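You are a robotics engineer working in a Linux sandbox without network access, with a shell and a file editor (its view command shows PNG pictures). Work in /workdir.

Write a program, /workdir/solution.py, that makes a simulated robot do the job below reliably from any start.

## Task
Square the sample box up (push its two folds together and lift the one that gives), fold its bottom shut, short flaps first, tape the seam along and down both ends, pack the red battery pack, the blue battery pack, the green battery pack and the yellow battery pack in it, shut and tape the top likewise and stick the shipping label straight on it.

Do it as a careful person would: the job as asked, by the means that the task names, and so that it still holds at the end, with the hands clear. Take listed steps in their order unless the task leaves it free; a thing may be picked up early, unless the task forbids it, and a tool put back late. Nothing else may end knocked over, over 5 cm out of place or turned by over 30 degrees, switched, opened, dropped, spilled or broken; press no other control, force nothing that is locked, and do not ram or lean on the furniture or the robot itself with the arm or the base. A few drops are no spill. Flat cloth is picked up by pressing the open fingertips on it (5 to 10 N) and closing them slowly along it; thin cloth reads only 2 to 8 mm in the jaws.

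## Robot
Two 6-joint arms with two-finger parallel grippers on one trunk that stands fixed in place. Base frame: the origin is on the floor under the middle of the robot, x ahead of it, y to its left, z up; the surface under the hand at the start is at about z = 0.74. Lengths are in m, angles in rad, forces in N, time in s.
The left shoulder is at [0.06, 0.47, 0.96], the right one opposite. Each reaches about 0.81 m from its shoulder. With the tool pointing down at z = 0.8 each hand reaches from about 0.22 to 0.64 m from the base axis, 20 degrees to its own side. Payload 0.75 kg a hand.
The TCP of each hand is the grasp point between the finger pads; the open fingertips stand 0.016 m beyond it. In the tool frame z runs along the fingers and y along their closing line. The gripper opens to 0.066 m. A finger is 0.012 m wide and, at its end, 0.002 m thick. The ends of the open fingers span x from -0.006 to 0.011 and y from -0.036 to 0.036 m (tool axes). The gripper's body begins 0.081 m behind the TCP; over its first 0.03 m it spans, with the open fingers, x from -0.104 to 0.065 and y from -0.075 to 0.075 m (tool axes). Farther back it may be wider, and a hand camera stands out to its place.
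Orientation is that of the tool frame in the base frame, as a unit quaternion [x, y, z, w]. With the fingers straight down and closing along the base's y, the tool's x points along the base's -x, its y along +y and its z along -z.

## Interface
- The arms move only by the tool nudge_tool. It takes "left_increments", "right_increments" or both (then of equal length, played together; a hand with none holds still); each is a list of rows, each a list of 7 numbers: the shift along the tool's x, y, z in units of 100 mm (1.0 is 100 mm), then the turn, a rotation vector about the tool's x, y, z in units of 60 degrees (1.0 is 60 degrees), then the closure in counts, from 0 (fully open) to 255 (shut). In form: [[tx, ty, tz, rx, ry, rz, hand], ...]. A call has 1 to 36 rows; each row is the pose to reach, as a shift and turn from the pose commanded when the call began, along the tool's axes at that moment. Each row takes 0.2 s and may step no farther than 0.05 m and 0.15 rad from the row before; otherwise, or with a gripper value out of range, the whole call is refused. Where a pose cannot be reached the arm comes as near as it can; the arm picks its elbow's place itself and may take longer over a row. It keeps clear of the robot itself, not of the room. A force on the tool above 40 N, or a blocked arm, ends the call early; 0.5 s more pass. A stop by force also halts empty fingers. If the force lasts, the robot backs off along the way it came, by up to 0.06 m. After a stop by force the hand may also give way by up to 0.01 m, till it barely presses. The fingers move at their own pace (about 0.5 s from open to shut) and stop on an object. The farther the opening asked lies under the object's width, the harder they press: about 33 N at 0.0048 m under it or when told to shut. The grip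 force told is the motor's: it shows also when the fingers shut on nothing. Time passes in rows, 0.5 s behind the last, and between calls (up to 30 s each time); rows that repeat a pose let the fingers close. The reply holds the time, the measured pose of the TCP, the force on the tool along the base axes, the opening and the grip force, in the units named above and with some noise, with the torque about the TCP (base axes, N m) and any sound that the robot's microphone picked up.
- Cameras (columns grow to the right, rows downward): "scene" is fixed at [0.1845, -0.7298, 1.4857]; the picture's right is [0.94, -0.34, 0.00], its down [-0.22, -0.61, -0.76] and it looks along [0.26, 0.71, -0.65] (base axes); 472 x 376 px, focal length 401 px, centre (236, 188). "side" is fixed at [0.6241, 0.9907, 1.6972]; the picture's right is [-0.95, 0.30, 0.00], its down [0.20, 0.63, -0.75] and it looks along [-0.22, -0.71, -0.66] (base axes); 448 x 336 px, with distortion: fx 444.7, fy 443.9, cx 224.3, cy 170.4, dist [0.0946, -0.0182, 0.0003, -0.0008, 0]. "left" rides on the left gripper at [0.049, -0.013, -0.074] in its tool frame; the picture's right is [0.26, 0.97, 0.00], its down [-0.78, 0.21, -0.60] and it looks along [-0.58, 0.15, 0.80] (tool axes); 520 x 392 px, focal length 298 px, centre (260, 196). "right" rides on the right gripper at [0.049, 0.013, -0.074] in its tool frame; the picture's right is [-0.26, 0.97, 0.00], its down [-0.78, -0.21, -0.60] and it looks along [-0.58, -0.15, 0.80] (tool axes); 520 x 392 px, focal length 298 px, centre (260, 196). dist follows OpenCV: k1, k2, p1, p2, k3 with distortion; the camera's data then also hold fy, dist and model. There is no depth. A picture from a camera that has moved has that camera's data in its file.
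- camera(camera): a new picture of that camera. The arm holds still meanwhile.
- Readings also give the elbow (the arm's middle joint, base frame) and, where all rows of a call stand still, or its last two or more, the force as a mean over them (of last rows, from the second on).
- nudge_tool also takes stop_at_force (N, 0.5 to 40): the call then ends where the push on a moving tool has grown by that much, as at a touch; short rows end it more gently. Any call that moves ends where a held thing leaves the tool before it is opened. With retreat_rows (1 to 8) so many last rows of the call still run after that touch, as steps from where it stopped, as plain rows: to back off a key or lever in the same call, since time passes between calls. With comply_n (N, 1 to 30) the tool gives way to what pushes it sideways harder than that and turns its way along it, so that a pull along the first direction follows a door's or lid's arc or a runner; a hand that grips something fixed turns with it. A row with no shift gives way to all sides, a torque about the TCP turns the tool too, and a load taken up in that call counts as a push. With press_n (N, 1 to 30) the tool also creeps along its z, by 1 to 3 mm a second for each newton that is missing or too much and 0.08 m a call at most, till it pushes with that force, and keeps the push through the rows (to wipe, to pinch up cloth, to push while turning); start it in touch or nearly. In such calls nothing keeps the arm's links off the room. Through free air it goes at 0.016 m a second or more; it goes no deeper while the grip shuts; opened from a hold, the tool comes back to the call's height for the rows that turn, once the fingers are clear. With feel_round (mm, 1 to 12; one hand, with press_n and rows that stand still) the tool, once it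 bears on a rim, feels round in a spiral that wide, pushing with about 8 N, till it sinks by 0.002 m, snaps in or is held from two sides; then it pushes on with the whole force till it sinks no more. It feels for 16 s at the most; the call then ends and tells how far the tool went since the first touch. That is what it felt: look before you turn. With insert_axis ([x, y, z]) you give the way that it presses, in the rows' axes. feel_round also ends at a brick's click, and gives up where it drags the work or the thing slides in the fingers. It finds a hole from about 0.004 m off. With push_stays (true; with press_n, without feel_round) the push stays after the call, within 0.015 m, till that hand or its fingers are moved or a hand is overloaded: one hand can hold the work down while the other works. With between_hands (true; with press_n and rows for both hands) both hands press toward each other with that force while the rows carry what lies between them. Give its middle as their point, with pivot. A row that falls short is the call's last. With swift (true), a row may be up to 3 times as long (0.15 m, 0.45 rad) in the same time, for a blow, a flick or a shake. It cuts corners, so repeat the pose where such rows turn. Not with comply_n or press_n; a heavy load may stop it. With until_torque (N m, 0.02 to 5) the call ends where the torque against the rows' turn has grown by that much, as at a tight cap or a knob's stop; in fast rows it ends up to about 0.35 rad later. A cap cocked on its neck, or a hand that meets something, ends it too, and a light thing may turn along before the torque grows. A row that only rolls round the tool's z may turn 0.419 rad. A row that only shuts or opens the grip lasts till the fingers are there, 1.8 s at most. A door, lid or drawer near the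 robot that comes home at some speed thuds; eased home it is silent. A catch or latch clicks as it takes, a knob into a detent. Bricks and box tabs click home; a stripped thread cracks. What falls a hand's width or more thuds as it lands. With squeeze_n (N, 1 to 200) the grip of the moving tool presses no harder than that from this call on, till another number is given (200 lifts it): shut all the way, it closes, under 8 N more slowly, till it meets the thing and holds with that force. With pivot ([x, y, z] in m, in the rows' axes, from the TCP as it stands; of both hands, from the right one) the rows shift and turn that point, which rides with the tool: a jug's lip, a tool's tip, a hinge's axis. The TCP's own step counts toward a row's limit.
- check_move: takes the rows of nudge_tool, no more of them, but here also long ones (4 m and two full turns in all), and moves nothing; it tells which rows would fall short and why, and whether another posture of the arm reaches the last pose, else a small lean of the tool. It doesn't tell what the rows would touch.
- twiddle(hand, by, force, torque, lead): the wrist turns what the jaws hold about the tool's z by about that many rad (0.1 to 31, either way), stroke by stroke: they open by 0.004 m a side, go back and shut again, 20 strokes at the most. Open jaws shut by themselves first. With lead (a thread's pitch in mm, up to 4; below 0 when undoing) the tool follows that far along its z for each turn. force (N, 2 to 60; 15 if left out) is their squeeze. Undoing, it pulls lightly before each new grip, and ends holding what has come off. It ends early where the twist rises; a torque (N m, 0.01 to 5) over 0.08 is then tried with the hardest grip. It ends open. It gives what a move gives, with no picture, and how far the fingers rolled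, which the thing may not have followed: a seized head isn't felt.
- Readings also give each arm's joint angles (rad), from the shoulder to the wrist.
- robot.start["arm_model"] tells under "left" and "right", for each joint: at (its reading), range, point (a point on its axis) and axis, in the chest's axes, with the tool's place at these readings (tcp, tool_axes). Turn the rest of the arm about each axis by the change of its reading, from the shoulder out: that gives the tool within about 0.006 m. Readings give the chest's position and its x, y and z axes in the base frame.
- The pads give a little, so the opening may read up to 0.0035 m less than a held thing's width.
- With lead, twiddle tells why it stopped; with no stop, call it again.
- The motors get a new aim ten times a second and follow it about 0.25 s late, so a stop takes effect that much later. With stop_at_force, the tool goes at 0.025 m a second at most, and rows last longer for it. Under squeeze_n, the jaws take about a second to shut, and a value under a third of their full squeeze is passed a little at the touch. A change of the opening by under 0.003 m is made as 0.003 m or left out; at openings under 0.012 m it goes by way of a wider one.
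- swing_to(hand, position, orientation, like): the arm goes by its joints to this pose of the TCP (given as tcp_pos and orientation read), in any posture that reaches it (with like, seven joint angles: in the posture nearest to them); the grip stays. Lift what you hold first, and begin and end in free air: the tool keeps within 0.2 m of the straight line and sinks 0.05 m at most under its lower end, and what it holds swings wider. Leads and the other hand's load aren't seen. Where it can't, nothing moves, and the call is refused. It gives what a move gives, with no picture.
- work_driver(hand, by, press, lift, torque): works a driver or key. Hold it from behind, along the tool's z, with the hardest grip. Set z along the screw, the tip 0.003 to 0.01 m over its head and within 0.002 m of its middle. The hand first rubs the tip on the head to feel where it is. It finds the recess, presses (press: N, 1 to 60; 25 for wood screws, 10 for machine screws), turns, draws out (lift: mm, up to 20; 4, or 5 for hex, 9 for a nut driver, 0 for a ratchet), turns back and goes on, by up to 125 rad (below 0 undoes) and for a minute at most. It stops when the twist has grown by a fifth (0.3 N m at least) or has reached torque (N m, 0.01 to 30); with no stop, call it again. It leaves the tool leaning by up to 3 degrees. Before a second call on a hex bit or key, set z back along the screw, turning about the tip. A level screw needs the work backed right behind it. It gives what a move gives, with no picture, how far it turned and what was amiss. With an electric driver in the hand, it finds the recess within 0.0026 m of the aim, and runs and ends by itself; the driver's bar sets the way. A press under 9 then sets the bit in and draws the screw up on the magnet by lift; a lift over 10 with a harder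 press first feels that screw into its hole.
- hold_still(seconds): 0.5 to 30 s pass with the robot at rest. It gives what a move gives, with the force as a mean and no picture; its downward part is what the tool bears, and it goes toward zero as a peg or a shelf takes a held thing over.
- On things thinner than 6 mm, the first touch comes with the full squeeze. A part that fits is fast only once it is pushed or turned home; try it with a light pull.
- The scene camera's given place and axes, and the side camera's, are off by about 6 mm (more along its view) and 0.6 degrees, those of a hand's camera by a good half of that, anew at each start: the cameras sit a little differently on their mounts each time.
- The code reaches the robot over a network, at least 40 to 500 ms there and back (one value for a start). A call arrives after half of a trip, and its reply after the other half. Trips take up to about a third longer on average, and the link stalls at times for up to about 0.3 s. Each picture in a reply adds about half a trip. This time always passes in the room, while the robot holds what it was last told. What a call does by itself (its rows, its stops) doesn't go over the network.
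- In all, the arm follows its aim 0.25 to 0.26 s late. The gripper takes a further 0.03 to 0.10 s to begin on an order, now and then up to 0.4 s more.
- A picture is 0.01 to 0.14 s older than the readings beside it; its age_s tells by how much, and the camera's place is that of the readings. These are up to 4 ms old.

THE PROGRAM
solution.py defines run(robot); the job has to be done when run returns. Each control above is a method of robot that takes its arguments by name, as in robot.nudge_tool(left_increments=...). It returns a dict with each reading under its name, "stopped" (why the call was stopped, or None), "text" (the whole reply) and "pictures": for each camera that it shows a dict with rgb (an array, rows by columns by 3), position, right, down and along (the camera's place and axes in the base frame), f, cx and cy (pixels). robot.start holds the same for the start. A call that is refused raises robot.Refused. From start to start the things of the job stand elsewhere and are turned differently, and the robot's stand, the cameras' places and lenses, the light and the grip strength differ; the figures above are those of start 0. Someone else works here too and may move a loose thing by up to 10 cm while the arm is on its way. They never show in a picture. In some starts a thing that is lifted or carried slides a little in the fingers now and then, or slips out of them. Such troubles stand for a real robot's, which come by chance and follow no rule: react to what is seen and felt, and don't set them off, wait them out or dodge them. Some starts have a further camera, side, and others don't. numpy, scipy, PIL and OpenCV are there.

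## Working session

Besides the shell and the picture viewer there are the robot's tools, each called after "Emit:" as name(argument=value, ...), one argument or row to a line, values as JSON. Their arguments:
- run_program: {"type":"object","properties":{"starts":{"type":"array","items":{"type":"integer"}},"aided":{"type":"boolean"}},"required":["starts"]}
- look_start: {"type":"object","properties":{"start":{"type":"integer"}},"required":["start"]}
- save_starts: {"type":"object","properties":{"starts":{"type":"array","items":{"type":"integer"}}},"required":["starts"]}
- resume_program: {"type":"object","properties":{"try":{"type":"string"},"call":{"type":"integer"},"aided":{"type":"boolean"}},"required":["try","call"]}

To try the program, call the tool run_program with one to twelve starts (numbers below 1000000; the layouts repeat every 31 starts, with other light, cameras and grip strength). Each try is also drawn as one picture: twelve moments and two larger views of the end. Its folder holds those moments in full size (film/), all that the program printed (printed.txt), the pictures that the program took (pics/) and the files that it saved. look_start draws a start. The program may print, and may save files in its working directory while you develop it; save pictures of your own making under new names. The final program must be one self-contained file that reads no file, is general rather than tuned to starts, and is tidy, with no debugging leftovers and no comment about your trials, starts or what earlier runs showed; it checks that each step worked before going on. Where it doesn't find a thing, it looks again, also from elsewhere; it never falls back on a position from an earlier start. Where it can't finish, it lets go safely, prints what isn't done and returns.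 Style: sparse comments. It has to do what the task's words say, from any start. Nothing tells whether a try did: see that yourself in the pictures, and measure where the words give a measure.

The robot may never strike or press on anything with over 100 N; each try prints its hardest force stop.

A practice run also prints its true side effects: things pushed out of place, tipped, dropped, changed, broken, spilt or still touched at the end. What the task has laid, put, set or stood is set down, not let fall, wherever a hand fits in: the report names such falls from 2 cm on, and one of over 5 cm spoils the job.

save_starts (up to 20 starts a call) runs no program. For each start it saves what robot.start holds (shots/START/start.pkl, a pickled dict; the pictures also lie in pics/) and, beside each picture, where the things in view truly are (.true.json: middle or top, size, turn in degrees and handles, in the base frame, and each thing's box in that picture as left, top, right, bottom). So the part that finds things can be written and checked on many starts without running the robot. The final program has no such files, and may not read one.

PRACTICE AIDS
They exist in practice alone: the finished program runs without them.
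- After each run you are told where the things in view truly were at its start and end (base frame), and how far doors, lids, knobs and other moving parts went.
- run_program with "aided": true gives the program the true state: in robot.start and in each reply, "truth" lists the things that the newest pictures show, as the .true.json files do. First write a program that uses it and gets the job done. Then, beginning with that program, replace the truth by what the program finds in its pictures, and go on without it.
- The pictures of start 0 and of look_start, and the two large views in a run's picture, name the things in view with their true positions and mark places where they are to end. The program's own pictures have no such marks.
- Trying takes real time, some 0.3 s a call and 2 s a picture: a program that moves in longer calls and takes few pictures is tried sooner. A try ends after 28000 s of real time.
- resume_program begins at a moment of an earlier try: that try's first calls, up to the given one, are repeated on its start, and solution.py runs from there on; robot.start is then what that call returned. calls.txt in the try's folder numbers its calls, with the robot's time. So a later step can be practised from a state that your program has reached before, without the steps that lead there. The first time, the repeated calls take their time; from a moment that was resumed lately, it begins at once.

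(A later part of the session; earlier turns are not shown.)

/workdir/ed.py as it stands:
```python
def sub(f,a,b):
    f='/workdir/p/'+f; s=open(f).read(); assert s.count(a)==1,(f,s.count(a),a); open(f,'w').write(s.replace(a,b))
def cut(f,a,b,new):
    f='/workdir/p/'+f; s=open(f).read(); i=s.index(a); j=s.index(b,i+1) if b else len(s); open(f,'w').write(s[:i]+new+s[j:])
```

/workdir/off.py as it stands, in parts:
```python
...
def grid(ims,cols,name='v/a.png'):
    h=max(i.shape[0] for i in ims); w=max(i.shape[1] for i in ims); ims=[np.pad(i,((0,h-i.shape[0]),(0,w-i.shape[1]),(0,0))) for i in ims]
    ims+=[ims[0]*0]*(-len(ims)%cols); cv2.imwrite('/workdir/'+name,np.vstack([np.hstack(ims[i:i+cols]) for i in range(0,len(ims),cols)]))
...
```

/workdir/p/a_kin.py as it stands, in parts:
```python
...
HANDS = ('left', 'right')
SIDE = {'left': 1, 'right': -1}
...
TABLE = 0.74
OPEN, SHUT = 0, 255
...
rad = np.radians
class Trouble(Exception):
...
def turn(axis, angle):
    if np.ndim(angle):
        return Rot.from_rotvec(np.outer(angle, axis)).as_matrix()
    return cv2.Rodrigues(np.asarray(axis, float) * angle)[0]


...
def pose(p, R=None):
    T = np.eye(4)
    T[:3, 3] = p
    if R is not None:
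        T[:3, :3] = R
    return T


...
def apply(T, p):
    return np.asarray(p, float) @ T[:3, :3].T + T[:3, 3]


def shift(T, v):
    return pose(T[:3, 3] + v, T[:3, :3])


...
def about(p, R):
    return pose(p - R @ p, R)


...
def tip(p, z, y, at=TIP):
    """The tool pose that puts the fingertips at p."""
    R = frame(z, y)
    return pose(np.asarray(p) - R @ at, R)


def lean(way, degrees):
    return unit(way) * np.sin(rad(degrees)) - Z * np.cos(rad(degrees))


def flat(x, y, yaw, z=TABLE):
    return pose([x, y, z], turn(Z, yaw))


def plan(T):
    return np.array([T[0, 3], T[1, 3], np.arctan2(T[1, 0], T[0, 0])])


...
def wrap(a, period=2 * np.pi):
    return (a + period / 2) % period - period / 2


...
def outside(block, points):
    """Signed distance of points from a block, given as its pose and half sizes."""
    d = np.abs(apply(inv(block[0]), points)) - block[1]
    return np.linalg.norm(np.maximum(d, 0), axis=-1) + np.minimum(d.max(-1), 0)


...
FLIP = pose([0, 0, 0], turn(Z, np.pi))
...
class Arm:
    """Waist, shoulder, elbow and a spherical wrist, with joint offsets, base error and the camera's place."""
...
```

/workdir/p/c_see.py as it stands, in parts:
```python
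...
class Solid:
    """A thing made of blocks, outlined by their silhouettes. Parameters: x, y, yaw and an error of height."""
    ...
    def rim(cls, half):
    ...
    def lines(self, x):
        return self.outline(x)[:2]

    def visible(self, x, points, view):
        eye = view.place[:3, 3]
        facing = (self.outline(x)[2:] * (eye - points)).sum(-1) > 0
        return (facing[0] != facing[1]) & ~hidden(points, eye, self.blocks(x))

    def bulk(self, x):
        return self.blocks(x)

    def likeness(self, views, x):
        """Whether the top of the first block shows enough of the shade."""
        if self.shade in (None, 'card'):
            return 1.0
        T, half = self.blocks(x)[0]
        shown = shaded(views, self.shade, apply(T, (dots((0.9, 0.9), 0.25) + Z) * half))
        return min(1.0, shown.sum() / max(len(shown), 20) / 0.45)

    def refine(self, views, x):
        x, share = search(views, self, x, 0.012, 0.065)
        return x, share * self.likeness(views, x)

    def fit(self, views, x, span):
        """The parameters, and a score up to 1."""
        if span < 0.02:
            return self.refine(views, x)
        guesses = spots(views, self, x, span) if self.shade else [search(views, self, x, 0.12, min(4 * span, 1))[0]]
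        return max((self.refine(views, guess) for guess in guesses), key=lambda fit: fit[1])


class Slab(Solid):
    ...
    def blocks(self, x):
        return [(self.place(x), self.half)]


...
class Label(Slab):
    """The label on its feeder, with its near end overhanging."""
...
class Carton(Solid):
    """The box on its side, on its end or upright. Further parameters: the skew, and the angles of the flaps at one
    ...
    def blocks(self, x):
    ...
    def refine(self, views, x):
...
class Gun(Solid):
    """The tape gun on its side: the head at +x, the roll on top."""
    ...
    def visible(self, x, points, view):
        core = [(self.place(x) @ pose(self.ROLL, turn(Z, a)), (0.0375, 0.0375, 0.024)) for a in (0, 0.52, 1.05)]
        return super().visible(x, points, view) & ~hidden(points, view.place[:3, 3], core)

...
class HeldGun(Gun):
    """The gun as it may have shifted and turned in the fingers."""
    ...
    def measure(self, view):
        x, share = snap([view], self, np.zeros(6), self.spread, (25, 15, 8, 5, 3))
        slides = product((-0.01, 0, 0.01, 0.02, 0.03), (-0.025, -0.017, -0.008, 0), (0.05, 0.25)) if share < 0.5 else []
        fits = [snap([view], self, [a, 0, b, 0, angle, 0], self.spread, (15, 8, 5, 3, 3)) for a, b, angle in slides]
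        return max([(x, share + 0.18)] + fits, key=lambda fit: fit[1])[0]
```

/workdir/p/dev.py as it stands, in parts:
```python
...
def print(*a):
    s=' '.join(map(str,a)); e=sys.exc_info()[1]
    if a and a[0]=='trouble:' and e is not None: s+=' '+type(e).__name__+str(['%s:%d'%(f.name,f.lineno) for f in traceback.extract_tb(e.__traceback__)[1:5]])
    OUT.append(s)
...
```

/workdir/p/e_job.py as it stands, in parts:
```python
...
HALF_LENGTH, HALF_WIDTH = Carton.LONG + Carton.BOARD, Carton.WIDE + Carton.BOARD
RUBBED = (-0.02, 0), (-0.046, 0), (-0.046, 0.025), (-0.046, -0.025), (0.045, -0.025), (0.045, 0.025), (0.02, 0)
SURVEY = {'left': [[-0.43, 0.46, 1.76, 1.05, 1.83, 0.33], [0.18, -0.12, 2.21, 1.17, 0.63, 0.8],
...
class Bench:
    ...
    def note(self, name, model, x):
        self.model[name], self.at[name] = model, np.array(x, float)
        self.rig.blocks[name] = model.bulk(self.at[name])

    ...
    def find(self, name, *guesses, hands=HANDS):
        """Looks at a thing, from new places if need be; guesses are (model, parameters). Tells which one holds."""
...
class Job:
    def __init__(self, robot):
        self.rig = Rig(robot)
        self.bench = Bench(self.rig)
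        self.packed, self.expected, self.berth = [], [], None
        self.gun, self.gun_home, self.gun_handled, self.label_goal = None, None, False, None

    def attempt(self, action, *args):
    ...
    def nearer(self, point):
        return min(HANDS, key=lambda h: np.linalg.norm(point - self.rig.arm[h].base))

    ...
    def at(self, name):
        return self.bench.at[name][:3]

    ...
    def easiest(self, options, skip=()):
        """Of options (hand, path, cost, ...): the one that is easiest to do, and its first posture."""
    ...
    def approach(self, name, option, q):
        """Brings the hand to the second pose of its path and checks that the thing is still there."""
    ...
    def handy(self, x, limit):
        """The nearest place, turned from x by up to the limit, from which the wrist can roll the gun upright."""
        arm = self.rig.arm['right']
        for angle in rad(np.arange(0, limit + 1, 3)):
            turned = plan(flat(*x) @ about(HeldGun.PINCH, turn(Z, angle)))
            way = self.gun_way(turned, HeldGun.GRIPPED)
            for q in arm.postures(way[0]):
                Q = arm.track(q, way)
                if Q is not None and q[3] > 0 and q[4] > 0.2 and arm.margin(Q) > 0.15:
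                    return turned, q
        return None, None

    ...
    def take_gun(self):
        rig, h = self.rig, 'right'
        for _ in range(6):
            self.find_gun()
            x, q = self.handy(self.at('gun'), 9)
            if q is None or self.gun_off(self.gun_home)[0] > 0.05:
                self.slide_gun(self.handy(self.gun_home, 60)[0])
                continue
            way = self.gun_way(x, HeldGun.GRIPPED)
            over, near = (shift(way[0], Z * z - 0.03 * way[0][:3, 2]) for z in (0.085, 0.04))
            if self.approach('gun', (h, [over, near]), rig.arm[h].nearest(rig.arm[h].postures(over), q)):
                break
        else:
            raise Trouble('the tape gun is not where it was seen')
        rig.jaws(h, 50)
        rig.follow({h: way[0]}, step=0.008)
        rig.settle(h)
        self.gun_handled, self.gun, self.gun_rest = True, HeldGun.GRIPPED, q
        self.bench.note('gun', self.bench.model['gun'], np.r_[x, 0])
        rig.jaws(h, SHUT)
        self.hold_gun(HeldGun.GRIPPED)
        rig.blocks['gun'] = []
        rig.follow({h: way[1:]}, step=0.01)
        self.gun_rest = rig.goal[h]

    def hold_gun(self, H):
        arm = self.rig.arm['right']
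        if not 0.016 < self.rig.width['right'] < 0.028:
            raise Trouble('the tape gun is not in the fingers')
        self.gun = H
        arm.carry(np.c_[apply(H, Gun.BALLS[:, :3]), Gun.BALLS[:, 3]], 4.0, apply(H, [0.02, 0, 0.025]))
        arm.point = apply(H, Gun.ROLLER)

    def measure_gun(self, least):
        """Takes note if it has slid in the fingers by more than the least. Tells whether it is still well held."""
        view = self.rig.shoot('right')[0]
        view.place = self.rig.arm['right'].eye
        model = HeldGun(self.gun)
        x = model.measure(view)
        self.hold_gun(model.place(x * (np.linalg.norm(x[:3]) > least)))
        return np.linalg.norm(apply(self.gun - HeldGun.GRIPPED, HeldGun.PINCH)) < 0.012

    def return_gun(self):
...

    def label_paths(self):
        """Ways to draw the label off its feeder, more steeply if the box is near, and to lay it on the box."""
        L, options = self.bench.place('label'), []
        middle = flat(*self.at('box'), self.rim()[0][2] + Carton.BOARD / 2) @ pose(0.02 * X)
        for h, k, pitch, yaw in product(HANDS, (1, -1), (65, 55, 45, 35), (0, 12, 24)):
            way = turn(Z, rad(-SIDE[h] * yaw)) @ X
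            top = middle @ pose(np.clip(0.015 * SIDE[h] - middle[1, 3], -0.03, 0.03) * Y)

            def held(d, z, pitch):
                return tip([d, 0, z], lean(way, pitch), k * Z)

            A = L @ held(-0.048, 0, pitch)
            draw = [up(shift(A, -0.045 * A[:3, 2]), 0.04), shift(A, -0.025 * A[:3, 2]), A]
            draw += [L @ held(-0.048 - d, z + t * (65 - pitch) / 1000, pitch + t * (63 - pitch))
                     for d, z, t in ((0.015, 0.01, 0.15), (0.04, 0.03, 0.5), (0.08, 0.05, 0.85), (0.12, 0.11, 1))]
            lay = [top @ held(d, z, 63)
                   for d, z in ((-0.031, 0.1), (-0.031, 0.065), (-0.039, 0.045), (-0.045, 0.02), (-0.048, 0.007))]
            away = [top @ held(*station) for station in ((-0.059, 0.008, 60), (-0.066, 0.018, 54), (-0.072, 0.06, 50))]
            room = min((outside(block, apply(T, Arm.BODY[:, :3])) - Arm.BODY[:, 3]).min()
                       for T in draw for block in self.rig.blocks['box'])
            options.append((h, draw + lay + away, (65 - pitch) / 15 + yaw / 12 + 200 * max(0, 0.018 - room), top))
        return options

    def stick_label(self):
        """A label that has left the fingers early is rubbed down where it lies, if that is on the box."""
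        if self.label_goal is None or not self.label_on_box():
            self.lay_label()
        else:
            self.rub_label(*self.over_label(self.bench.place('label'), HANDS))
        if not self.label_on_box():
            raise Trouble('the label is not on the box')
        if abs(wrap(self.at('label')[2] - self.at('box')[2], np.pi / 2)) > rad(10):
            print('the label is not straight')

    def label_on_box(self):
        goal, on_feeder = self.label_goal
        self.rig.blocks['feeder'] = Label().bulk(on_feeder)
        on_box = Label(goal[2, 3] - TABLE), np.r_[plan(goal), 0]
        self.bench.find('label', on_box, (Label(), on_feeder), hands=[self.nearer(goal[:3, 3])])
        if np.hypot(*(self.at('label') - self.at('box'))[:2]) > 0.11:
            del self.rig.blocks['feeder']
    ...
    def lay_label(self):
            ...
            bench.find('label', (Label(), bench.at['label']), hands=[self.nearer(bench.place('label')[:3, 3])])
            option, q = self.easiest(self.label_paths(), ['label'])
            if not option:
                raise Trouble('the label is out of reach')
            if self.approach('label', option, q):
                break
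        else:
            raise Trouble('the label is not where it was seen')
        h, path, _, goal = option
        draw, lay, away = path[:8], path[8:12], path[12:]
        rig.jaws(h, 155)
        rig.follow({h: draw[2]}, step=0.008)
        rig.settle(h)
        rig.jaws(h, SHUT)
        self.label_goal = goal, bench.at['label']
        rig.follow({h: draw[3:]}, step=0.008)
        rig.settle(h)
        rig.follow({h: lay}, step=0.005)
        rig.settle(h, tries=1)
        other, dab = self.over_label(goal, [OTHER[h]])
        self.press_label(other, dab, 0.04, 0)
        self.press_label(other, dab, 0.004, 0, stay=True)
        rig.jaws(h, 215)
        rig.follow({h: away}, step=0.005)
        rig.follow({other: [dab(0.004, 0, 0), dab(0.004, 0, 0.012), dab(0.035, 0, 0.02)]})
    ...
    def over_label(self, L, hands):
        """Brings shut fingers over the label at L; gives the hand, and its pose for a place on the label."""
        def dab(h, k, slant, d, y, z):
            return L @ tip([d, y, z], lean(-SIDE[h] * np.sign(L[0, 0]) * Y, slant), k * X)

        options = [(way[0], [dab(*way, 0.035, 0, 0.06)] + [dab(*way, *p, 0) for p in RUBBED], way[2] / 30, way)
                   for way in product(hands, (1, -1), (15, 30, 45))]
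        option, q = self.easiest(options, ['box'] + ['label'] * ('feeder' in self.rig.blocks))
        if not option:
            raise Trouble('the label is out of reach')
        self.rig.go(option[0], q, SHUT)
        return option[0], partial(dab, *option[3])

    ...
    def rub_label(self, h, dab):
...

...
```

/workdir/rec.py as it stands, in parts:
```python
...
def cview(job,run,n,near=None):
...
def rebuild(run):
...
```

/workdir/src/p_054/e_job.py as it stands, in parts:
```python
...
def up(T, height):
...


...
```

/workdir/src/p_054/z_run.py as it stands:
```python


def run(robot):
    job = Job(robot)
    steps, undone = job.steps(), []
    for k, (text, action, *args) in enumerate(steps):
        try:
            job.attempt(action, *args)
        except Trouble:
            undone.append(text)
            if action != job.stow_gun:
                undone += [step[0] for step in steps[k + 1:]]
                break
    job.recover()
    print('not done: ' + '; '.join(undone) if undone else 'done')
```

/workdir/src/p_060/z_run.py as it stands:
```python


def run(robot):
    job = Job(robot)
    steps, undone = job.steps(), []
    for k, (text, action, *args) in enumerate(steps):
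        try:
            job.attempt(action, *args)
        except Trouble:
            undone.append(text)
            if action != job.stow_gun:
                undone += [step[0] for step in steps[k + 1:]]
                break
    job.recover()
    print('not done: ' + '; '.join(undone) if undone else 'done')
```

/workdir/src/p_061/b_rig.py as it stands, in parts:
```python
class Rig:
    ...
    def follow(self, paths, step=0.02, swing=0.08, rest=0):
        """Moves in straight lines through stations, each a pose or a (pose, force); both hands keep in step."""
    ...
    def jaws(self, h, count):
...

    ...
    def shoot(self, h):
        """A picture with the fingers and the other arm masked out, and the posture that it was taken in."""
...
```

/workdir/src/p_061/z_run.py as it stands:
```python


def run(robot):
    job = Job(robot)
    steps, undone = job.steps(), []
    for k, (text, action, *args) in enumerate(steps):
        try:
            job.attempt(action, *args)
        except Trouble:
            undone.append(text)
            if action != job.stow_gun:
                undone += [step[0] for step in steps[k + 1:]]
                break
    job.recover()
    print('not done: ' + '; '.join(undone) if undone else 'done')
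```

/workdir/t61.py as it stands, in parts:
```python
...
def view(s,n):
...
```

```bash
cd /workdir; cat > e.py <<'E'
from ed import *
sub('c_see.py',"""    def bulk(self, x):
        return self.blocks(x) + [(flat(*x[:3]) @ pose([0.026, 0, 0.0375]), (0.059, 0.06, 0.0375))]
""","""    def bulk(self, x):
        return self.blocks(x) + [(flat(*x[:3]) @ pose([0.026, 0, 0.0375]), (0.059, 0.06, 0.0375))]


class LeaningLabel(Label):
    \"\"\"The label tipped over the near edge of its feeder. Further parameter: its slope.\"\"\"
    spread = np.array([0.01, 0.01, 0.1, 0.01, 0.15])
    bulk = Solid.bulk

    def __init__(self, on_feeder):
        super().__init__()
        self.edge = flat(*on_feeder[:3], TABLE + self.height) @ pose(-0.033 * X)

    def place(self, x):
        return super().place(x) @ pose([0, 0, 0], turn(Y, -x[4]))

    def fit(self, views, x, span):
        guesses = [(self.edge @ pose([0, 0, 0], turn(Y, -slope)) @ pose(-d * X), slope)
                   for slope, d in product(rad([30, 42, 54, 66, 78]), (0.005, 0.015, 0.025))]
        fits = [self.refine(views, np.r_[plan(T), T[2, 3] - self.edge[2, 3], slope]) for T, slope in guesses]
        return max(((x, score * (x[4] > 0.35)) for x, score in fits), key=lambda fit: fit[1])
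""")
sub('e_job.py',"""        self.gun_handled, self.gun, self.gun_rest = True, HeldGun.GRIPPED, q
        self.bench.note('gun', self.bench.model['gun'], np.r_[x, 0])
        rig.jaws(h, SHUT)
""","""        self.gun_handled, self.gun_rest = True, q
        self.bench.note('gun', Gun(), np.r_[x, 0])
        rig.jaws(h, SHUT)
        if not 0.016 < rig.width[h] < 0.028:
            rig.jaws(h, 50)
            raise Trouble('the tape gun is not in the fingers')
""")
sub('e_job.py',"""        arm = self.rig.arm['right']
        if not 0.016 < self.rig.width['right'] < 0.028:
            raise Trouble('the tape gun is not in the fingers')
        self.gun = H
""","""        arm, self.gun = self.rig.arm['right'], H
""")
sub('e_job.py',"""        view = self.rig.shoot('right')[0]
        view.place = self.rig.arm['right'].eye
        model = HeldGun(self.gun)
        x = model.measure(view)
        self.hold_gun(model.place(x * (np.linalg.norm(x[:3]) > least)))
        return np.linalg.norm(apply(self.gun - HeldGun.GRIPPED, HeldGun.PINCH)) < 0.012
""","""        view, model = self.rig.shoot('right')[0], HeldGun(self.gun)
        view.place = self.rig.arm['right'].eye
        x = model.measure(view)
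        self.hold_gun(model.place(x * (np.linalg.norm(x[:3]) > least)))
        return self.rig.width['right'] > 0.016 and np.linalg.norm(apply(self.gun - model.GRIPPED, model.PINCH)) < 0.012
""")
cut('e_job.py',"    def label_paths(self):","        h, path, _, goal = option",'''    def label_paths(self):
        """Ways to take the label, more steeply if the box is near, and to lay it on the box."""
        L, options = self.bench.place('label'), []
        middle = flat(*self.at('box'), self.rim()[0][2] + Carton.BOARD / 2) @ pose(0.02 * X)
        for h, k, pitch, yaw in product(HANDS, (1, -1), (65, 55, 45, 35), (0, 12, 24)):
            way = turn(Z, rad(-SIDE[h] * yaw)) @ X
            top = middle @ pose(np.clip(0.015 * SIDE[h] - middle[1, 3], -0.03, 0.03) * Y)

            def held(d, z, pitch):
                return tip([d, 0, z], lean(way, pitch), k * Z)

            if L[2, 0] < 0.3:
                A = L @ held(-0.048, 0, pitch)
                draw = [up(shift(A, -0.045 * A[:3, 2]), 0.04), shift(A, -0.025 * A[:3, 2]), A]
                draw += [L @ held(-0.048 - d, z + t * (65 - pitch) / 1000, pitch + t * (63 - pitch))
                         for d, z, t in ((0.015, 0.01, 0.15), (0.04, 0.03, 0.5), (0.08, 0.05, 0.85), (0.12, 0.11, 1))]
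            else:  # by its upper end, and turned round
                A = L @ FLIP @ held(-0.048, 0, pitch)
                draw = [shift(A, -0.07 * A[:3, 2]), shift(A, -0.035 * A[:3, 2]), A]
                draw += [up(about(A[:3, 3], turn(Z, k * SIDE[h] * np.pi * t)) @ shift(A, -0.03 * L[:3, 0] * [1, 1, 0]), z)
                         for z, t in ((0.03, 0), (0.1, 0), (0.12, 0.5), (0.12, 1))]
            lay = [top @ held(d, z, 63)
                   for d, z in ((-0.031, 0.1), (-0.031, 0.065), (-0.039, 0.045), (-0.045, 0.02), (-0.048, 0.007))]
            away = [top @ held(*station) for station in ((-0.059, 0.008, 60), (-0.066, 0.018, 54), (-0.072, 0.06, 50))]
            room = min((outside(block, apply(T, Arm.BODY[:, :3])) - Arm.BODY[:, 3]).min()
                       for T in draw for block in self.rig.blocks['box'])
            options.append((h, draw + lay + away, (65 - pitch) / 15 + yaw / 12 + 200 * max(0, 0.018 - room), top))
        return options

    def stick_label(self):
        """A label that has left the fingers early is taken again, or rubbed down if it lies on the box."""
        if self.label_goal is not None and self.find_label():
            self.rub_label(*self.over_label(self.bench.place('label'), HANDS))
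        else:
            self.lay_label()
        if not self.find_label():
            raise Trouble('the label is not on the box')
        if abs(wrap(self.at('label')[2] - self.at('box')[2], np.pi / 2)) > rad(10):
            print('the label is not straight')

    def find_label(self):
        """Tells whether it is on the box."""
        x = self.bench.at['label']
        guesses = [(self.bench.model['label'], x)]
        if self.label_goal is not None:
            guesses += [(Label(), self.label_home), (LeaningLabel(self.label_home), np.r_[self.label_home, 1]),
                        (Label(self.label_goal[2, 3] - TABLE), np.r_[plan(self.label_goal), 0])]
        self.bench.find('label', *guesses, hands=[self.nearer(x[:3] * [1, 1, 0])])
        return np.hypot(*(self.at('label') - self.at('box'))[:2]) < 0.11

    def lay_label(self):
        rig, bench = self.rig, self.bench
        for _ in range(3):
            self.find_label()
            option, q = self.easiest(self.label_paths(), ['label', 'feeder'])
            if not option:
                raise Trouble('the label is out of reach')
            if self.approach('label', option, q):
                break
        else:
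            raise Trouble('the label is not where it was seen')
''')
sub('e_job.py',"""        self.label_goal = goal, bench.at['label']
        rig.follow({h: draw[3:]}, step=0.008)
""","""        if self.label_goal is None:
            self.label_home, rig.blocks['feeder'] = bench.at['label'], rig.blocks['label'][1:]
        self.label_goal = goal
        rig.follow({h: draw[3:]}, step=0.008)
        bench.note('label', Label(goal[2, 3] - TABLE), np.r_[plan(goal), 0])
""")
sub('e_job.py',"lean(-SIDE[h] * np.sign(L[0, 0]) * Y, slant)","lean(-SIDE[h] * Y, slant)")
sub('e_job.py',"['box'] + ['label'] * ('feeder' in self.rig.blocks))","['box', 'label'])")
sub('e_job.py',"RUBBED = (-0.02, 0)","RUBBED = (-0.025, 0)")
sub('e_job.py',"        self.gun, self.gun_home, self.gun_handled, self.label_goal = None, None, False, None\n","        self.gun, self.gun_home, self.gun_rest, self.gun_handled = None, None, None, False\n        self.label_home, self.label_goal = None, None\n")
E
python3 e.py; cat > t66.py <<'E'
exec(open('rec.py').read())
ims=[]
run='061_start134'; job=rebuild(run); home=job.bench.at['label']; print(home)
for n in (1247,1273,1276,1279,1301,1313):
    v=cview(job,run,n); t=time.time()
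    out=[]
    for m,x,span in ((Label(),home,0.01),(Label(),home,0.14),(Label(),home,0.6),(LeaningLabel(home),np.r_[home,1],0.01)):
        x,s=m.fit([v],x,span); out.append('%s %s %.2f'%(m.place(x)[:3,3].round(3),np.degrees(x[2::2]).round(),s))
    print(n,' | '.join(out),'%.1f'%(time.time()-t)); P,_=m.lines(x); ims.append(draw(v,P[m.visible(x,P,v)],1))
grid(ims,3)
run='061_start128'; job=rebuild(run); home=job.bench.at['label']
for n in (977,986,1008,1011,1014):
    v=cview(job,run,n); out=[]
    for m,x,span in ((Label(),home,0.01),(Label(),home,0.14),(Label(0.0946),np.array([0.385,0,0,0]),0.01),(LeaningLabel(home),np.r_[home,1],0.01)):
        x,s=m.fit([v],x,span); out.append('%s %s %.2f'%(m.place(x)[:3,3].round(3),np.degrees(x[2::2]).round(),s))
    print(n,' | '.join(out))
E
python3 t66.py
```

```text
[ 0.5957 -0.054   0.2278 -0.0003]
1247 [ 0.595 -0.055  0.816] [13.] 1.00 | [ 0.595 -0.055  0.816] [13.] 1.00 | [ 0.595 -0.055  0.816] [13.] 1.00 | [ 0.547 -0.066  0.81 ] [ 9. 21.] 0.44 1.6
1273 [ 0.604 -0.04   0.814] [21.] 0.31 | [ 0.545 -0.065  0.814] [26.] 0.48 | [ 0.545 -0.065  0.814] [26.] 0.48 | [ 0.548 -0.063  0.796] [13. 66.] 0.98 1.6
1276 [ 0.583 -0.039  0.814] [14.] 0.27 | [ 0.578 -0.049  0.814] [51.] 0.36 | [ 0.681 -0.204  0.814] [-2.] 0.58 | [ 0.551 -0.06   0.794] [13. 66.] 0.96 1.6
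1279 [ 0.586 -0.038  0.814] [13.] 0.22 | [0.529 0.065 0.814] [1.] 0.50 | [0.529 0.104 0.814] [-0.] 0.62 | [ 0.551 -0.062  0.796] [13. 66.] 0.98 1.4
1301 [ 0.612 -0.067  0.815] [14.] 0.22 | [ 0.545 -0.056  0.814] [-31.] 0.56 | [0.494 0.178 0.815] [61.] 0.28 | [ 0.55  -0.055  0.793] [13. 66.] 0.81 1.3
1313 [ 0.621 -0.065  0.815] [13.] 0.00 | [0.675 0.079 0.815] [64.] 0.04 | [0.425 0.163 0.814] [0.] 0.00 | [ 0.547 -0.074  0.812] [11. 30.] 0.00 0.8
977 [0.616 0.057 0.816] [0.] 1.00 | [0.616 0.057 0.816] [0.] 1.00 | [ 0.377 -0.004  0.834] [2.] 0.00 | [0.591 0.057 0.815] [ 5. 23.] 0.43
986 [0.615 0.057 0.816] [0.] 0.91 | [0.615 0.057 0.816] [0.] 0.91 | [ 0.373 -0.012  0.834] [-4.] 0.00 | [0.581 0.056 0.812] [ 3. 25.] 0.46
1008 [0.604 0.044 0.815] [-3.] 0.00 | [ 0.654 -0.087  0.815] [-3.] 0.67 | [0.394 0.007 0.835] [1.] 0.98 | [0.583 0.068 0.812] [-3. 30.] 0.00
1011 [0.604 0.068 0.815] [4.] 0.00 | [0.512 0.148 0.815] [0.] 0.00 | [0.394 0.005 0.835] [0.] 0.71 | [0.567 0.068 0.812] [ 0. 30.] 0.00
1014 [0.617 0.037 0.815] [0.] 0.00 | [ 0.702 -0.041  0.815] [-4.] 0.35 | [0.393 0.004 0.834] [4.] 0.00 | [0.594 0.042 0.812] [ 0. 82.] 0.05
```

```bash
cd /workdir; ls; wc -l p/*.py; cat mk.sh mkf.sh; grep -n "enough" p/*.py | cut -c1-170
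```

```text
__pycache__
an.py
ba.py
ba2.py
ba3.py
ba4.py
cal_0.pkl
cal_8.pkl
crop.py
dry.py
dryall.sh
e.py
ed.py
exp.py
fr.py
fv.py
last.sh
lay.py
lg.py
lglib.py
mk.sh
mkf.sh
off.py
p
pics
rec.py
runs
shots
solution.py
src
start0
t0.py
t1.py
t10.py
t11.py
t12.py
t13.py
t14.py
t15.py
t16.py
t17.py
t18.py
t19.py
t2.py
t20.py
t21.py
t22.py
t23.py
t24.py
t25.py
t26.py
t27.py
t28.py
t29.py
t3.py
t30.py
t31.py
t32.py
t33.py
t34.py
t35.py
t36.py
t37.py
t38.py
t39.py
t4.py
t40.py
t41.py
t42.py
t43.py
t44.py
t45.py
t46.py
t47.py
t48.py
t49.py
t5.py
t50.py
t51.py
t52.py
t53.py
t54.py
t55.py
t56.py
t57.py
t58.py
t59.py
t6.py
t60.py
t61.py
t62.py
t63.py
t64.py
t65.py
t66.py
t7.py
t8.py
t9.py
tab.py
tools.py
tr.sh
v
x8.py
x_station.py
   251 p/a_kin.py
   264 p/b_rig.py
   493 p/c_see.py
   128 p/d_cal.py
    35 p/dense.py
   170 p/dev.py
  1218 p/e_job.py
    32 p/x1.py
    15 p/z_run.py
  2606 total
#!/bin/sh
# usage: mk.sh "python statement that sets CFG"
cd /workdir/p; cat [a-h]_*.py dev.py > ../solution.py; echo "$1" >> ../solution.py; python3 -m py_compile ../solution.py
#!/bin/sh
cd /workdir/p; cat [a-h]_*.py z_run.py > ../solution.py; python3 -m py_compile ../solution.py
p/c_see.py:203:    shade, enough, play, stray, rims = None, 0.5, 0.006, 0.14, {}
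p/c_see.py:238:        """Whether the top of the first block shows enough of the shade."""
p/c_see.py:329:    enough = 0.3
p/e_job.py:93:        aim, enough, stray = guesses[0], guesses[0][0].enough, guesses[0][0].stray
p/e_job.py:98:            if score < enough + 0.2:
p/e_job.py:101:                x, score, k = max([(x, score + 0.07 * (score > enough), k)] + fits, key=lambda fit: fit[1])
p/e_job.py:102:            if score > enough:
p/e_job.py:105:            if score > 0.6 * enough:
p/e_job.py:130:        return share * model.likeness([view], x) > 0.6 * model.enough + 0.04 and np.hypot(*(x - before)[:2]) < model.play
```

```bash
cd /workdir; cat p/dev.py; cat rec.py; cat p/z_run.py
```

```text
# ================= dev harness
import glob, pickle, time, traceback, copy, io, sys
np.set_printoptions(suppress=True, linewidth=200, precision=4)
LOG = []; FINDS = []; CFG = dict(resume=None, stop=99, fix=True, snaps=True, strict=True)
import builtins
OUT=[]
def print(*a):
    s=' '.join(map(str,a)); e=sys.exc_info()[1]
    if a and a[0]=='trouble:' and e is not None: s+=' '+type(e).__name__+str(['%s:%d'%(f.name,f.lineno) for f in traceback.extract_tb(e.__traceback__)[1:5]])
    OUT.append(s)
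class Spy:
    def __init__(self, robot):
        self.r = robot; self.start = robot.start; self.Refused = robot.Refused; self.n = 0; self.truth = []; self.rig=None; self.gauge=np.eye(4)
    def __getattr__(self, name):
        if name.startswith('__'): raise AttributeError(name)
        def call(**k):
            r = getattr(self.r, name)(**k); self.n += 1
            if name=='camera' and r.get('truth'): self.truth += [dict(t,n=self.n) for t in r['truth']]
            g=self.rig; f=sys._getframe(1); where=[]
            while f and f.f_code.co_name not in ('main','attempt'): where.append('%s:%d'%(f.f_code.co_name,f.f_lineno)); f=f.f_back
            LOG.append(dict(n=self.n, call=name, args=k, where=where[::-1], reply={a:b for a,b in r.items() if a not in('text','pictures')}, **({} if g is None else dict(goal={h:g.goal[h].copy() for h in HANDS}, push=dict(g.push)))))
            if name!='camera':
                extra=[l for l in r['text'].split('\n') if 'out of reach' in l or not l.startswith(('time','left','right','chest','stops so far','heard: rip'))]
                if extra: print('   [%d]'%self.n, where[::-1][:2], ' | '.join(extra)[:200])
            return r
        return call
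def true_state(T, name, model, x, gauge):
    """parameters from the truth, in the calibrated frame"""
    x=np.array(x,float); P=lambda p: apply(gauge,p); dy=plan(gauge)[2]
    if name!='box':
        tn={'gun':'red tape gun','label':'shipping label'}.get(name,'battery pack'); c=[t for t in T if t['name']==tn]
        if not c: return None
        n=max(t['n'] for t in c) if tn!='battery pack' else 0
        t=min([t for t in c if t['n']>=n],key=lambda t:np.linalg.norm(P(t['centre'])-model.place(x)[:3,3])); x[:2]=P(t['centre'])[:2]
        yaw=rad(t['yaw']+(90 if name=='label' else 0))+dy; x[2]+=wrap(yaw-x[2],2*np.pi if name=='gun' else np.pi)
        x[3]=t['centre'][2]-TABLE-(0.029 if name=='gun' else model.height-model.half[2]); return x
    D={t['name'][11:]:t for t in T if t['name'].startswith('sample box')}
    def pts(x,flip):
        Bk=model.blocks(x); out={}
        for k,n in enumerate(np.array(['back','front','right','left'])[flip[0]]):
            W,half=Bk[3*k]; out['' if n=='front' else n+' wall']=('centre',W[:3,3],None)
            for j,(e,en) in enumerate(zip((1,-1),flip[1])): out['%s %s flap'%(n,en)]=('pivot',apply(W,[0,0,e*half[2]]),5+k if j==0 else None)
        return out
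    best=None
    for flip in product(([0,1,2,3],[1,0,3,2],[1,0,2,3],[0,1,3,2]),(['bottom','top'],['top','bottom'])):
        ks=[k for k in pts(x,flip) if k in D]
        if len(ks)<3: return None
        def res(p):
            o=pts(np.r_[p,x[5:]],flip); return np.r_[np.concatenate([o[k][1]-P(D[k][o[k][0]]) for k in ks]),(p-x[:5])*[0,0,1e-3,0,1e-3]]
        r=least_squares(res,x[:5],max_nfev=8)
        if abs(r.x[2]-x[2])<0.8 and (best is None or r.cost<best[0].cost): best=r,flip,ks
    if best is None: return None
    r,flip,ks=best; x[:5]=r.x; o=pts(x,flip)
    for k in range(5,9): x[k]=np.nan
    for k in ks:
        if o[k][2]: x[o[k][2]]=rad(D[k]['now'])
    if np.abs(r.fun).max()>0.004: print('      truth fits badly %.3f'%np.abs(r.fun).max())
    return x
def packv(views): return [(cv2.imencode('.png',v.rgb)[1],v.f,v.middle,v.place,np.packbits(v.free>0.5)) for v in views]
def fmt(x): return ' '.join('%.1f'%v for v in np.r_[x[:2]*1000,np.degrees(x[2]),x[3]*1000,np.degrees(x[4:])])
_find=Bench.find
def find(self,name,*guesses,hands=HANDS):
    spy=self.rig.robot; n0=spy.n; gs=guesses or [(self.model[name],self.at[name])]; seen=[]
    def watch(*a):
        v=Bench.watch(self,*a); seen.append(v); return v
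    self.watch=watch; k=None
    try: k=_find(self,name,*guesses,hands=hands)
    finally:
        del self.watch
        T=[t for t in spy.truth if t['n']>n0]; model,x=(self.model[name],self.at[name]) if k is not None else gs[0]
        tx=true_state(T,name,model,x,spy.gauge) if T else None
        FINDS.append(dict(n=spy.n,name=name,guesses=gs,views=[packv(v) for v in seen],k=k,x=x,true=tx,T=T))
        sc=snap(seen[-1],model,x,model.spread,(2,))[1] if seen else 0
        print('  [%d] %s k=%s looks=%d share %.2f at %s'%(spy.n,name,k,len(seen),sc,fmt(x)), '' if tx is None else '| err '+fmt(x-tx))
    if CFG['fix'] and tx is not None:
        tx=np.where(np.isnan(tx),x,tx); e=np.abs(x-tx)
        if name=='box' and tx[5]>1.4: e[7:]=0
        if e[:2].max()>0.005 or e[2]>0.04 or (e[4:]>0.15).any(): print('      FIXED'); self.note(name,model,tx)
    return k
Bench.find=find
_unmoved=Bench.unmoved
def unmoved(self,name,h):
    rig=self.rig; shoot=rig.shoot; got=[]
    rig.shoot=lambda h: got.append(shoot(h)) or got[-1]
    try: ok=_unmoved(self,name,h)
    finally: del rig.shoot
    m,b=self.model[name],self.at[name]; x,sh=snap([got[0][0]],m,b,m.spread*0.3,(12,8,5,3,3))
    FINDS.append(dict(n=rig.robot.n,name=name,guesses=[(m,b)],views=[packv([got[0][0]])],k='near',x=x,true=None))
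    print('  [%d] near %s %s share %.2f moved %s'%(rig.robot.n,name,ok,sh,fmt((x-b)[:4])))
    return ok
Bench.unmoved=unmoved
_measure=Job.measure_gun
def measure_gun(self,least):
    rig=self.rig; shoot=rig.shoot; got=[]; H=self.gun; n0=rig.robot.n
    rig.shoot=lambda h: got.append(shoot(h)) or got[-1]
    try: ok=_measure(self,least)
    finally: del rig.shoot
    D=inv(H)@self.gun; s='  [%d] in hand: roller %s turn %s'%(rig.robot.n,((apply(D,Gun.ROLLER)-Gun.ROLLER)*1000).round(1),np.degrees(rotvec(D[:3,:3])).round(1))
    if rig.robot.truth:
        rig.robot.camera(camera='side' if 'side' in CFG['cams'] else 'scene')
        for t in [t for t in rig.robot.truth if t['n']>n0 and t['name']=='red tape gun'][-1:]:
            G=inv(rig.now('right')@self.gun)@rig.robot.gauge; s+=' true: centre %s handle %s'%(((apply(G,t['centre'])-[0,0,0.029])*1000).round(),((apply(G,t['handles'][0])-[-0.094,-0.0175,0.029])*1000).round())
    FINDS.append(dict(n=rig.robot.n,name='held',H=H,H2=self.gun,views=[packv([got[0][0]])],k='held')); m=HeldGun(H); x,sh=snap([got[0][0]],m,np.zeros(6),m.spread,(25,15,8,5,3)); print(s,'share %.2f'%sh,(x[[0,2]]*1000).round(),ok); return ok
Job.measure_gun=measure_gun
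_scan=Bench.scan
def scan(self):
    shots=_scan(self); self.rig.robot.shots=shots; return shots
Bench.scan=scan
_look=Rig.look
def look(self,h,*a,**k):
    v=_look(self,h,*a,**k); who=sys._getframe(1).f_code.co_name
    if who in('taped','in_box'): FINDS.append(dict(n=self.robot.n,name=who,views=[packv([v])],k=who,at=copy.deepcopy(sys._getframe(1).f_locals['self'].bench.at)))
    return v
Rig.look=look
def after_survey(job,spy):
    b=job.bench; P=[];Q=[]
    for name in PACKS+('gun','label'):
        tx=true_state(spy.truth,name,b.model[name],b.at[name],np.eye(4))
        if tx is not None and np.linalg.norm((tx-b.at[name])[:2])<0.02: P.append(tx[:2]); Q.append(b.at[name][:2])
    if P:
        P=np.c_[P,np.full(len(P),TABLE)]; Q=np.c_[Q,np.full(len(Q),TABLE)]
        r=least_squares(lambda p:(apply(flat(*p,0),P)-Q).ravel(),np.zeros(3),loss='soft_l1',f_scale=0.001); spy.gauge=flat(*r.x,0); print('  gauge',((apply(spy.gauge,[.4,0,0])-[.4,0,0])*1000).round(1),'%.2f'%np.degrees(r.x[2]))
    V=[v for *_,v in spy.shots]
    for name in b.at:
        m=b.model[name]; tx=true_state(spy.truth,name,m,b.at[name],spy.gauge) if spy.truth else None
        print('  %s share %.2f at %s'%(name,snap(V,m,b.at[name],m.spread,(2,))[1],fmt(b.at[name][:4])),'' if tx is None else '| err '+fmt((b.at[name]-tx)[:4]))
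    pickle.dump(([(h,q) for h,q,_ in spy.shots],packv(V),job.rig.lens,spy.truth,spy.gauge),open('survey.pkl','wb'))
def checkpoint(job,spy,k):
    job.rig.robot=None; last=job.rig.last; job.rig.last={a:b for a,b in last.items() if a!='pictures'}
    class P(pickle.Pickler):
        def persistent_id(self,o): return o.__name__ if isinstance(o,type) and globals().get(o.__name__) is o and o.__module__==Job.__module__ else None
    P(open('ck%02d.pkl'%k,'wb')).dump((job,spy.n,spy.gauge,CFG['cams'])); job.rig.robot=spy
    return P
class U(pickle.Unpickler):
    def persistent_load(self,name): return globals()[name]
class PP(pickle.Pickler):
    def persistent_id(self,o): return o.__name__ if isinstance(o,type) and globals().get(o.__name__) is o and o.__module__==Job.__module__ else None
def main(robot):
    spy=Spy(robot); first=0
    if robot.start['time']>1:
        cks=[(f,U(open(f,'rb')).load()) for r in CFG['resume'] for f in glob.glob('/workdir/runs/%s*/ck*.pkl'%r)]
        f,ck=min(cks,key=lambda c:1e-4*abs(c[1][0].rig.last['time']-robot.start['time'])+sum(np.abs(np.array(c[1][0].rig.last[h+'_tcp_pos'])-robot.start[h+'_tcp_pos']).sum()*10+np.abs(np.array(c[1][0].rig.last[h+'_joint angles'])-robot.start[h+'_joint angles']).sum() for h in HANDS)); first=int(f[-6:-4])
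        if 'ck' in CFG:
            f='/workdir/runs/%s/ck%02d.pkl'%CFG['ck']; ck=U(open(f,'rb')).load(); first=CFG['ck'][1]; rig=ck[0].rig; rig.take(robot.start)
            for h in HANDS: rig.restart(h,rig.q[h]); rig.adrift.add(h)
        job,spy.n,spy.gauge,CFG['cams']=ck; job.rig.robot=spy; spy.rig=job.rig; print('resumed',f,job.rig.last['time'],robot.start['time'])
        exec(CFG.get('do',''),globals(),locals())
    else: job=Job(spy); CFG['cams']=list(robot.start['pictures'])
    spy.rig=job.rig
    for k,(text,action,*args) in list(enumerate(job.steps()))[first:CFG['stop']]:
        print('== %d %s [%d] t=%.0f'%(k,text,spy.n,job.rig.last['time'])); checkpoint(job,spy,k)
        try: action(*args) if CFG['strict'] else job.attempt(action,*args)
        except Trouble:
            if action!=job.stow_gun: raise
            print('trouble: NOT STOWED')
        finally:
            if CFG['snaps'] and k:
                c='side' if 'side' in CFG['cams'] else 'scene'; cv2.imwrite('s%02d.png'%k,spy.camera(camera=c)['pictures'][c]['rgb'][...,::-1])
        if k==0: after_survey(job,spy)
    checkpoint(job,spy,k+1)
    job.recover()
    print('DONE t=%.0f'%job.rig.last['time'])
def run(robot):
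    try: main(robot)
    except BaseException as e: print('FAILED',repr(e),[(f.name,f.lineno) for f in traceback.extract_tb(e.__traceback__)[2:]])
    finally:
        PP(open('log.pkl','wb')).dump((LOG,FINDS)); open('out.txt','w').write('\n'.join(OUT)+'\n')
        builtins.print([s for s in OUT if s.startswith('==')][-1:],*[s[:200] for s in OUT if s.startswith(('trouble','FAILED','DONE'))][-4:],sep='\n')
exec(open('lglib.py').read())
import json
class PP(pickle.Pickler):
    def persistent_id(self,o): return o.__name__ if isinstance(o,type) and globals().get(o.__name__) is o else None
def pic(run,n):
    f=[f for f in glob.glob('runs/%s/pics/%03d_*.json'%(run,n)) if f.endswith(('left.json','right.json'))][0]
    j=json.load(open(f)); j['rgb']=cv2.imread(f.replace('json','png'))[...,::-1].copy(); return f.split('_')[-1][:-5],j
def pics(run): return sorted({int(f.split('/')[-1].split('_')[0]) for f in glob.glob('runs/%s/pics/*t.json'%run)}-{0})
def cview(job,run,n,near=None):
    h,j=pic(run,n); arm=job.rig.arm[h]; Q=arm.ik(camera_pose(j)@inv(job.rig.lens[h]))
    q=arm.nearest(Q,near) if near is not None else min(Q,key=lambda q:abs(q[3])*0.3+9*(arm.margin(q)<0))
    v=View(j,arm.tool(q)@arm.eye); v.free*=arm.free; v.h,v.q=h,q; return v
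def rebuild(run):
    f='runs/%s/rec.pkl'%run
    if os.path.exists(f): return U(open(f,'rb')).load()
    class Bot: start=pickle.load(open('shots/%s/start.pkl'%run.split('start')[1],'rb'))
    job=Job(Bot()); shots=[]
    for n in pics(run)[:22]:
        h,j=pic(run,n); arm=job.rig.arm[h]; Q=arm.ik(camera_pose(j)@inv(job.rig.lens[h]))
        d,q=min(((np.abs(arm.nearest(Q,np.array(s))-s).max(),arm.nearest(Q,np.array(s))) for s in SURVEY[h]),key=lambda e:e[0])
        if d<0.1: shots.append((h,q,View(j,arm.tool(q)@arm.eye)))
    job.bench.scan=lambda:shots; job.bench.survey(); del job.bench.scan; job.rig.robot=None; job.rig.last=None
    PP(open(f,'wb')).dump(job); return job


def run(robot):
    job = Job(robot)
    steps, undone = job.steps(), []
    for k, (text, action, *args) in enumerate(steps):
        try:
            job.attempt(action, *args)
        except Trouble:
            undone.append(text)
            if action != job.stow_gun:
                undone += [step[0] for step in steps[k + 1:]]
                break
    job.recover()
    print('not done: ' + '; '.join(undone) if undone else 'done')
```

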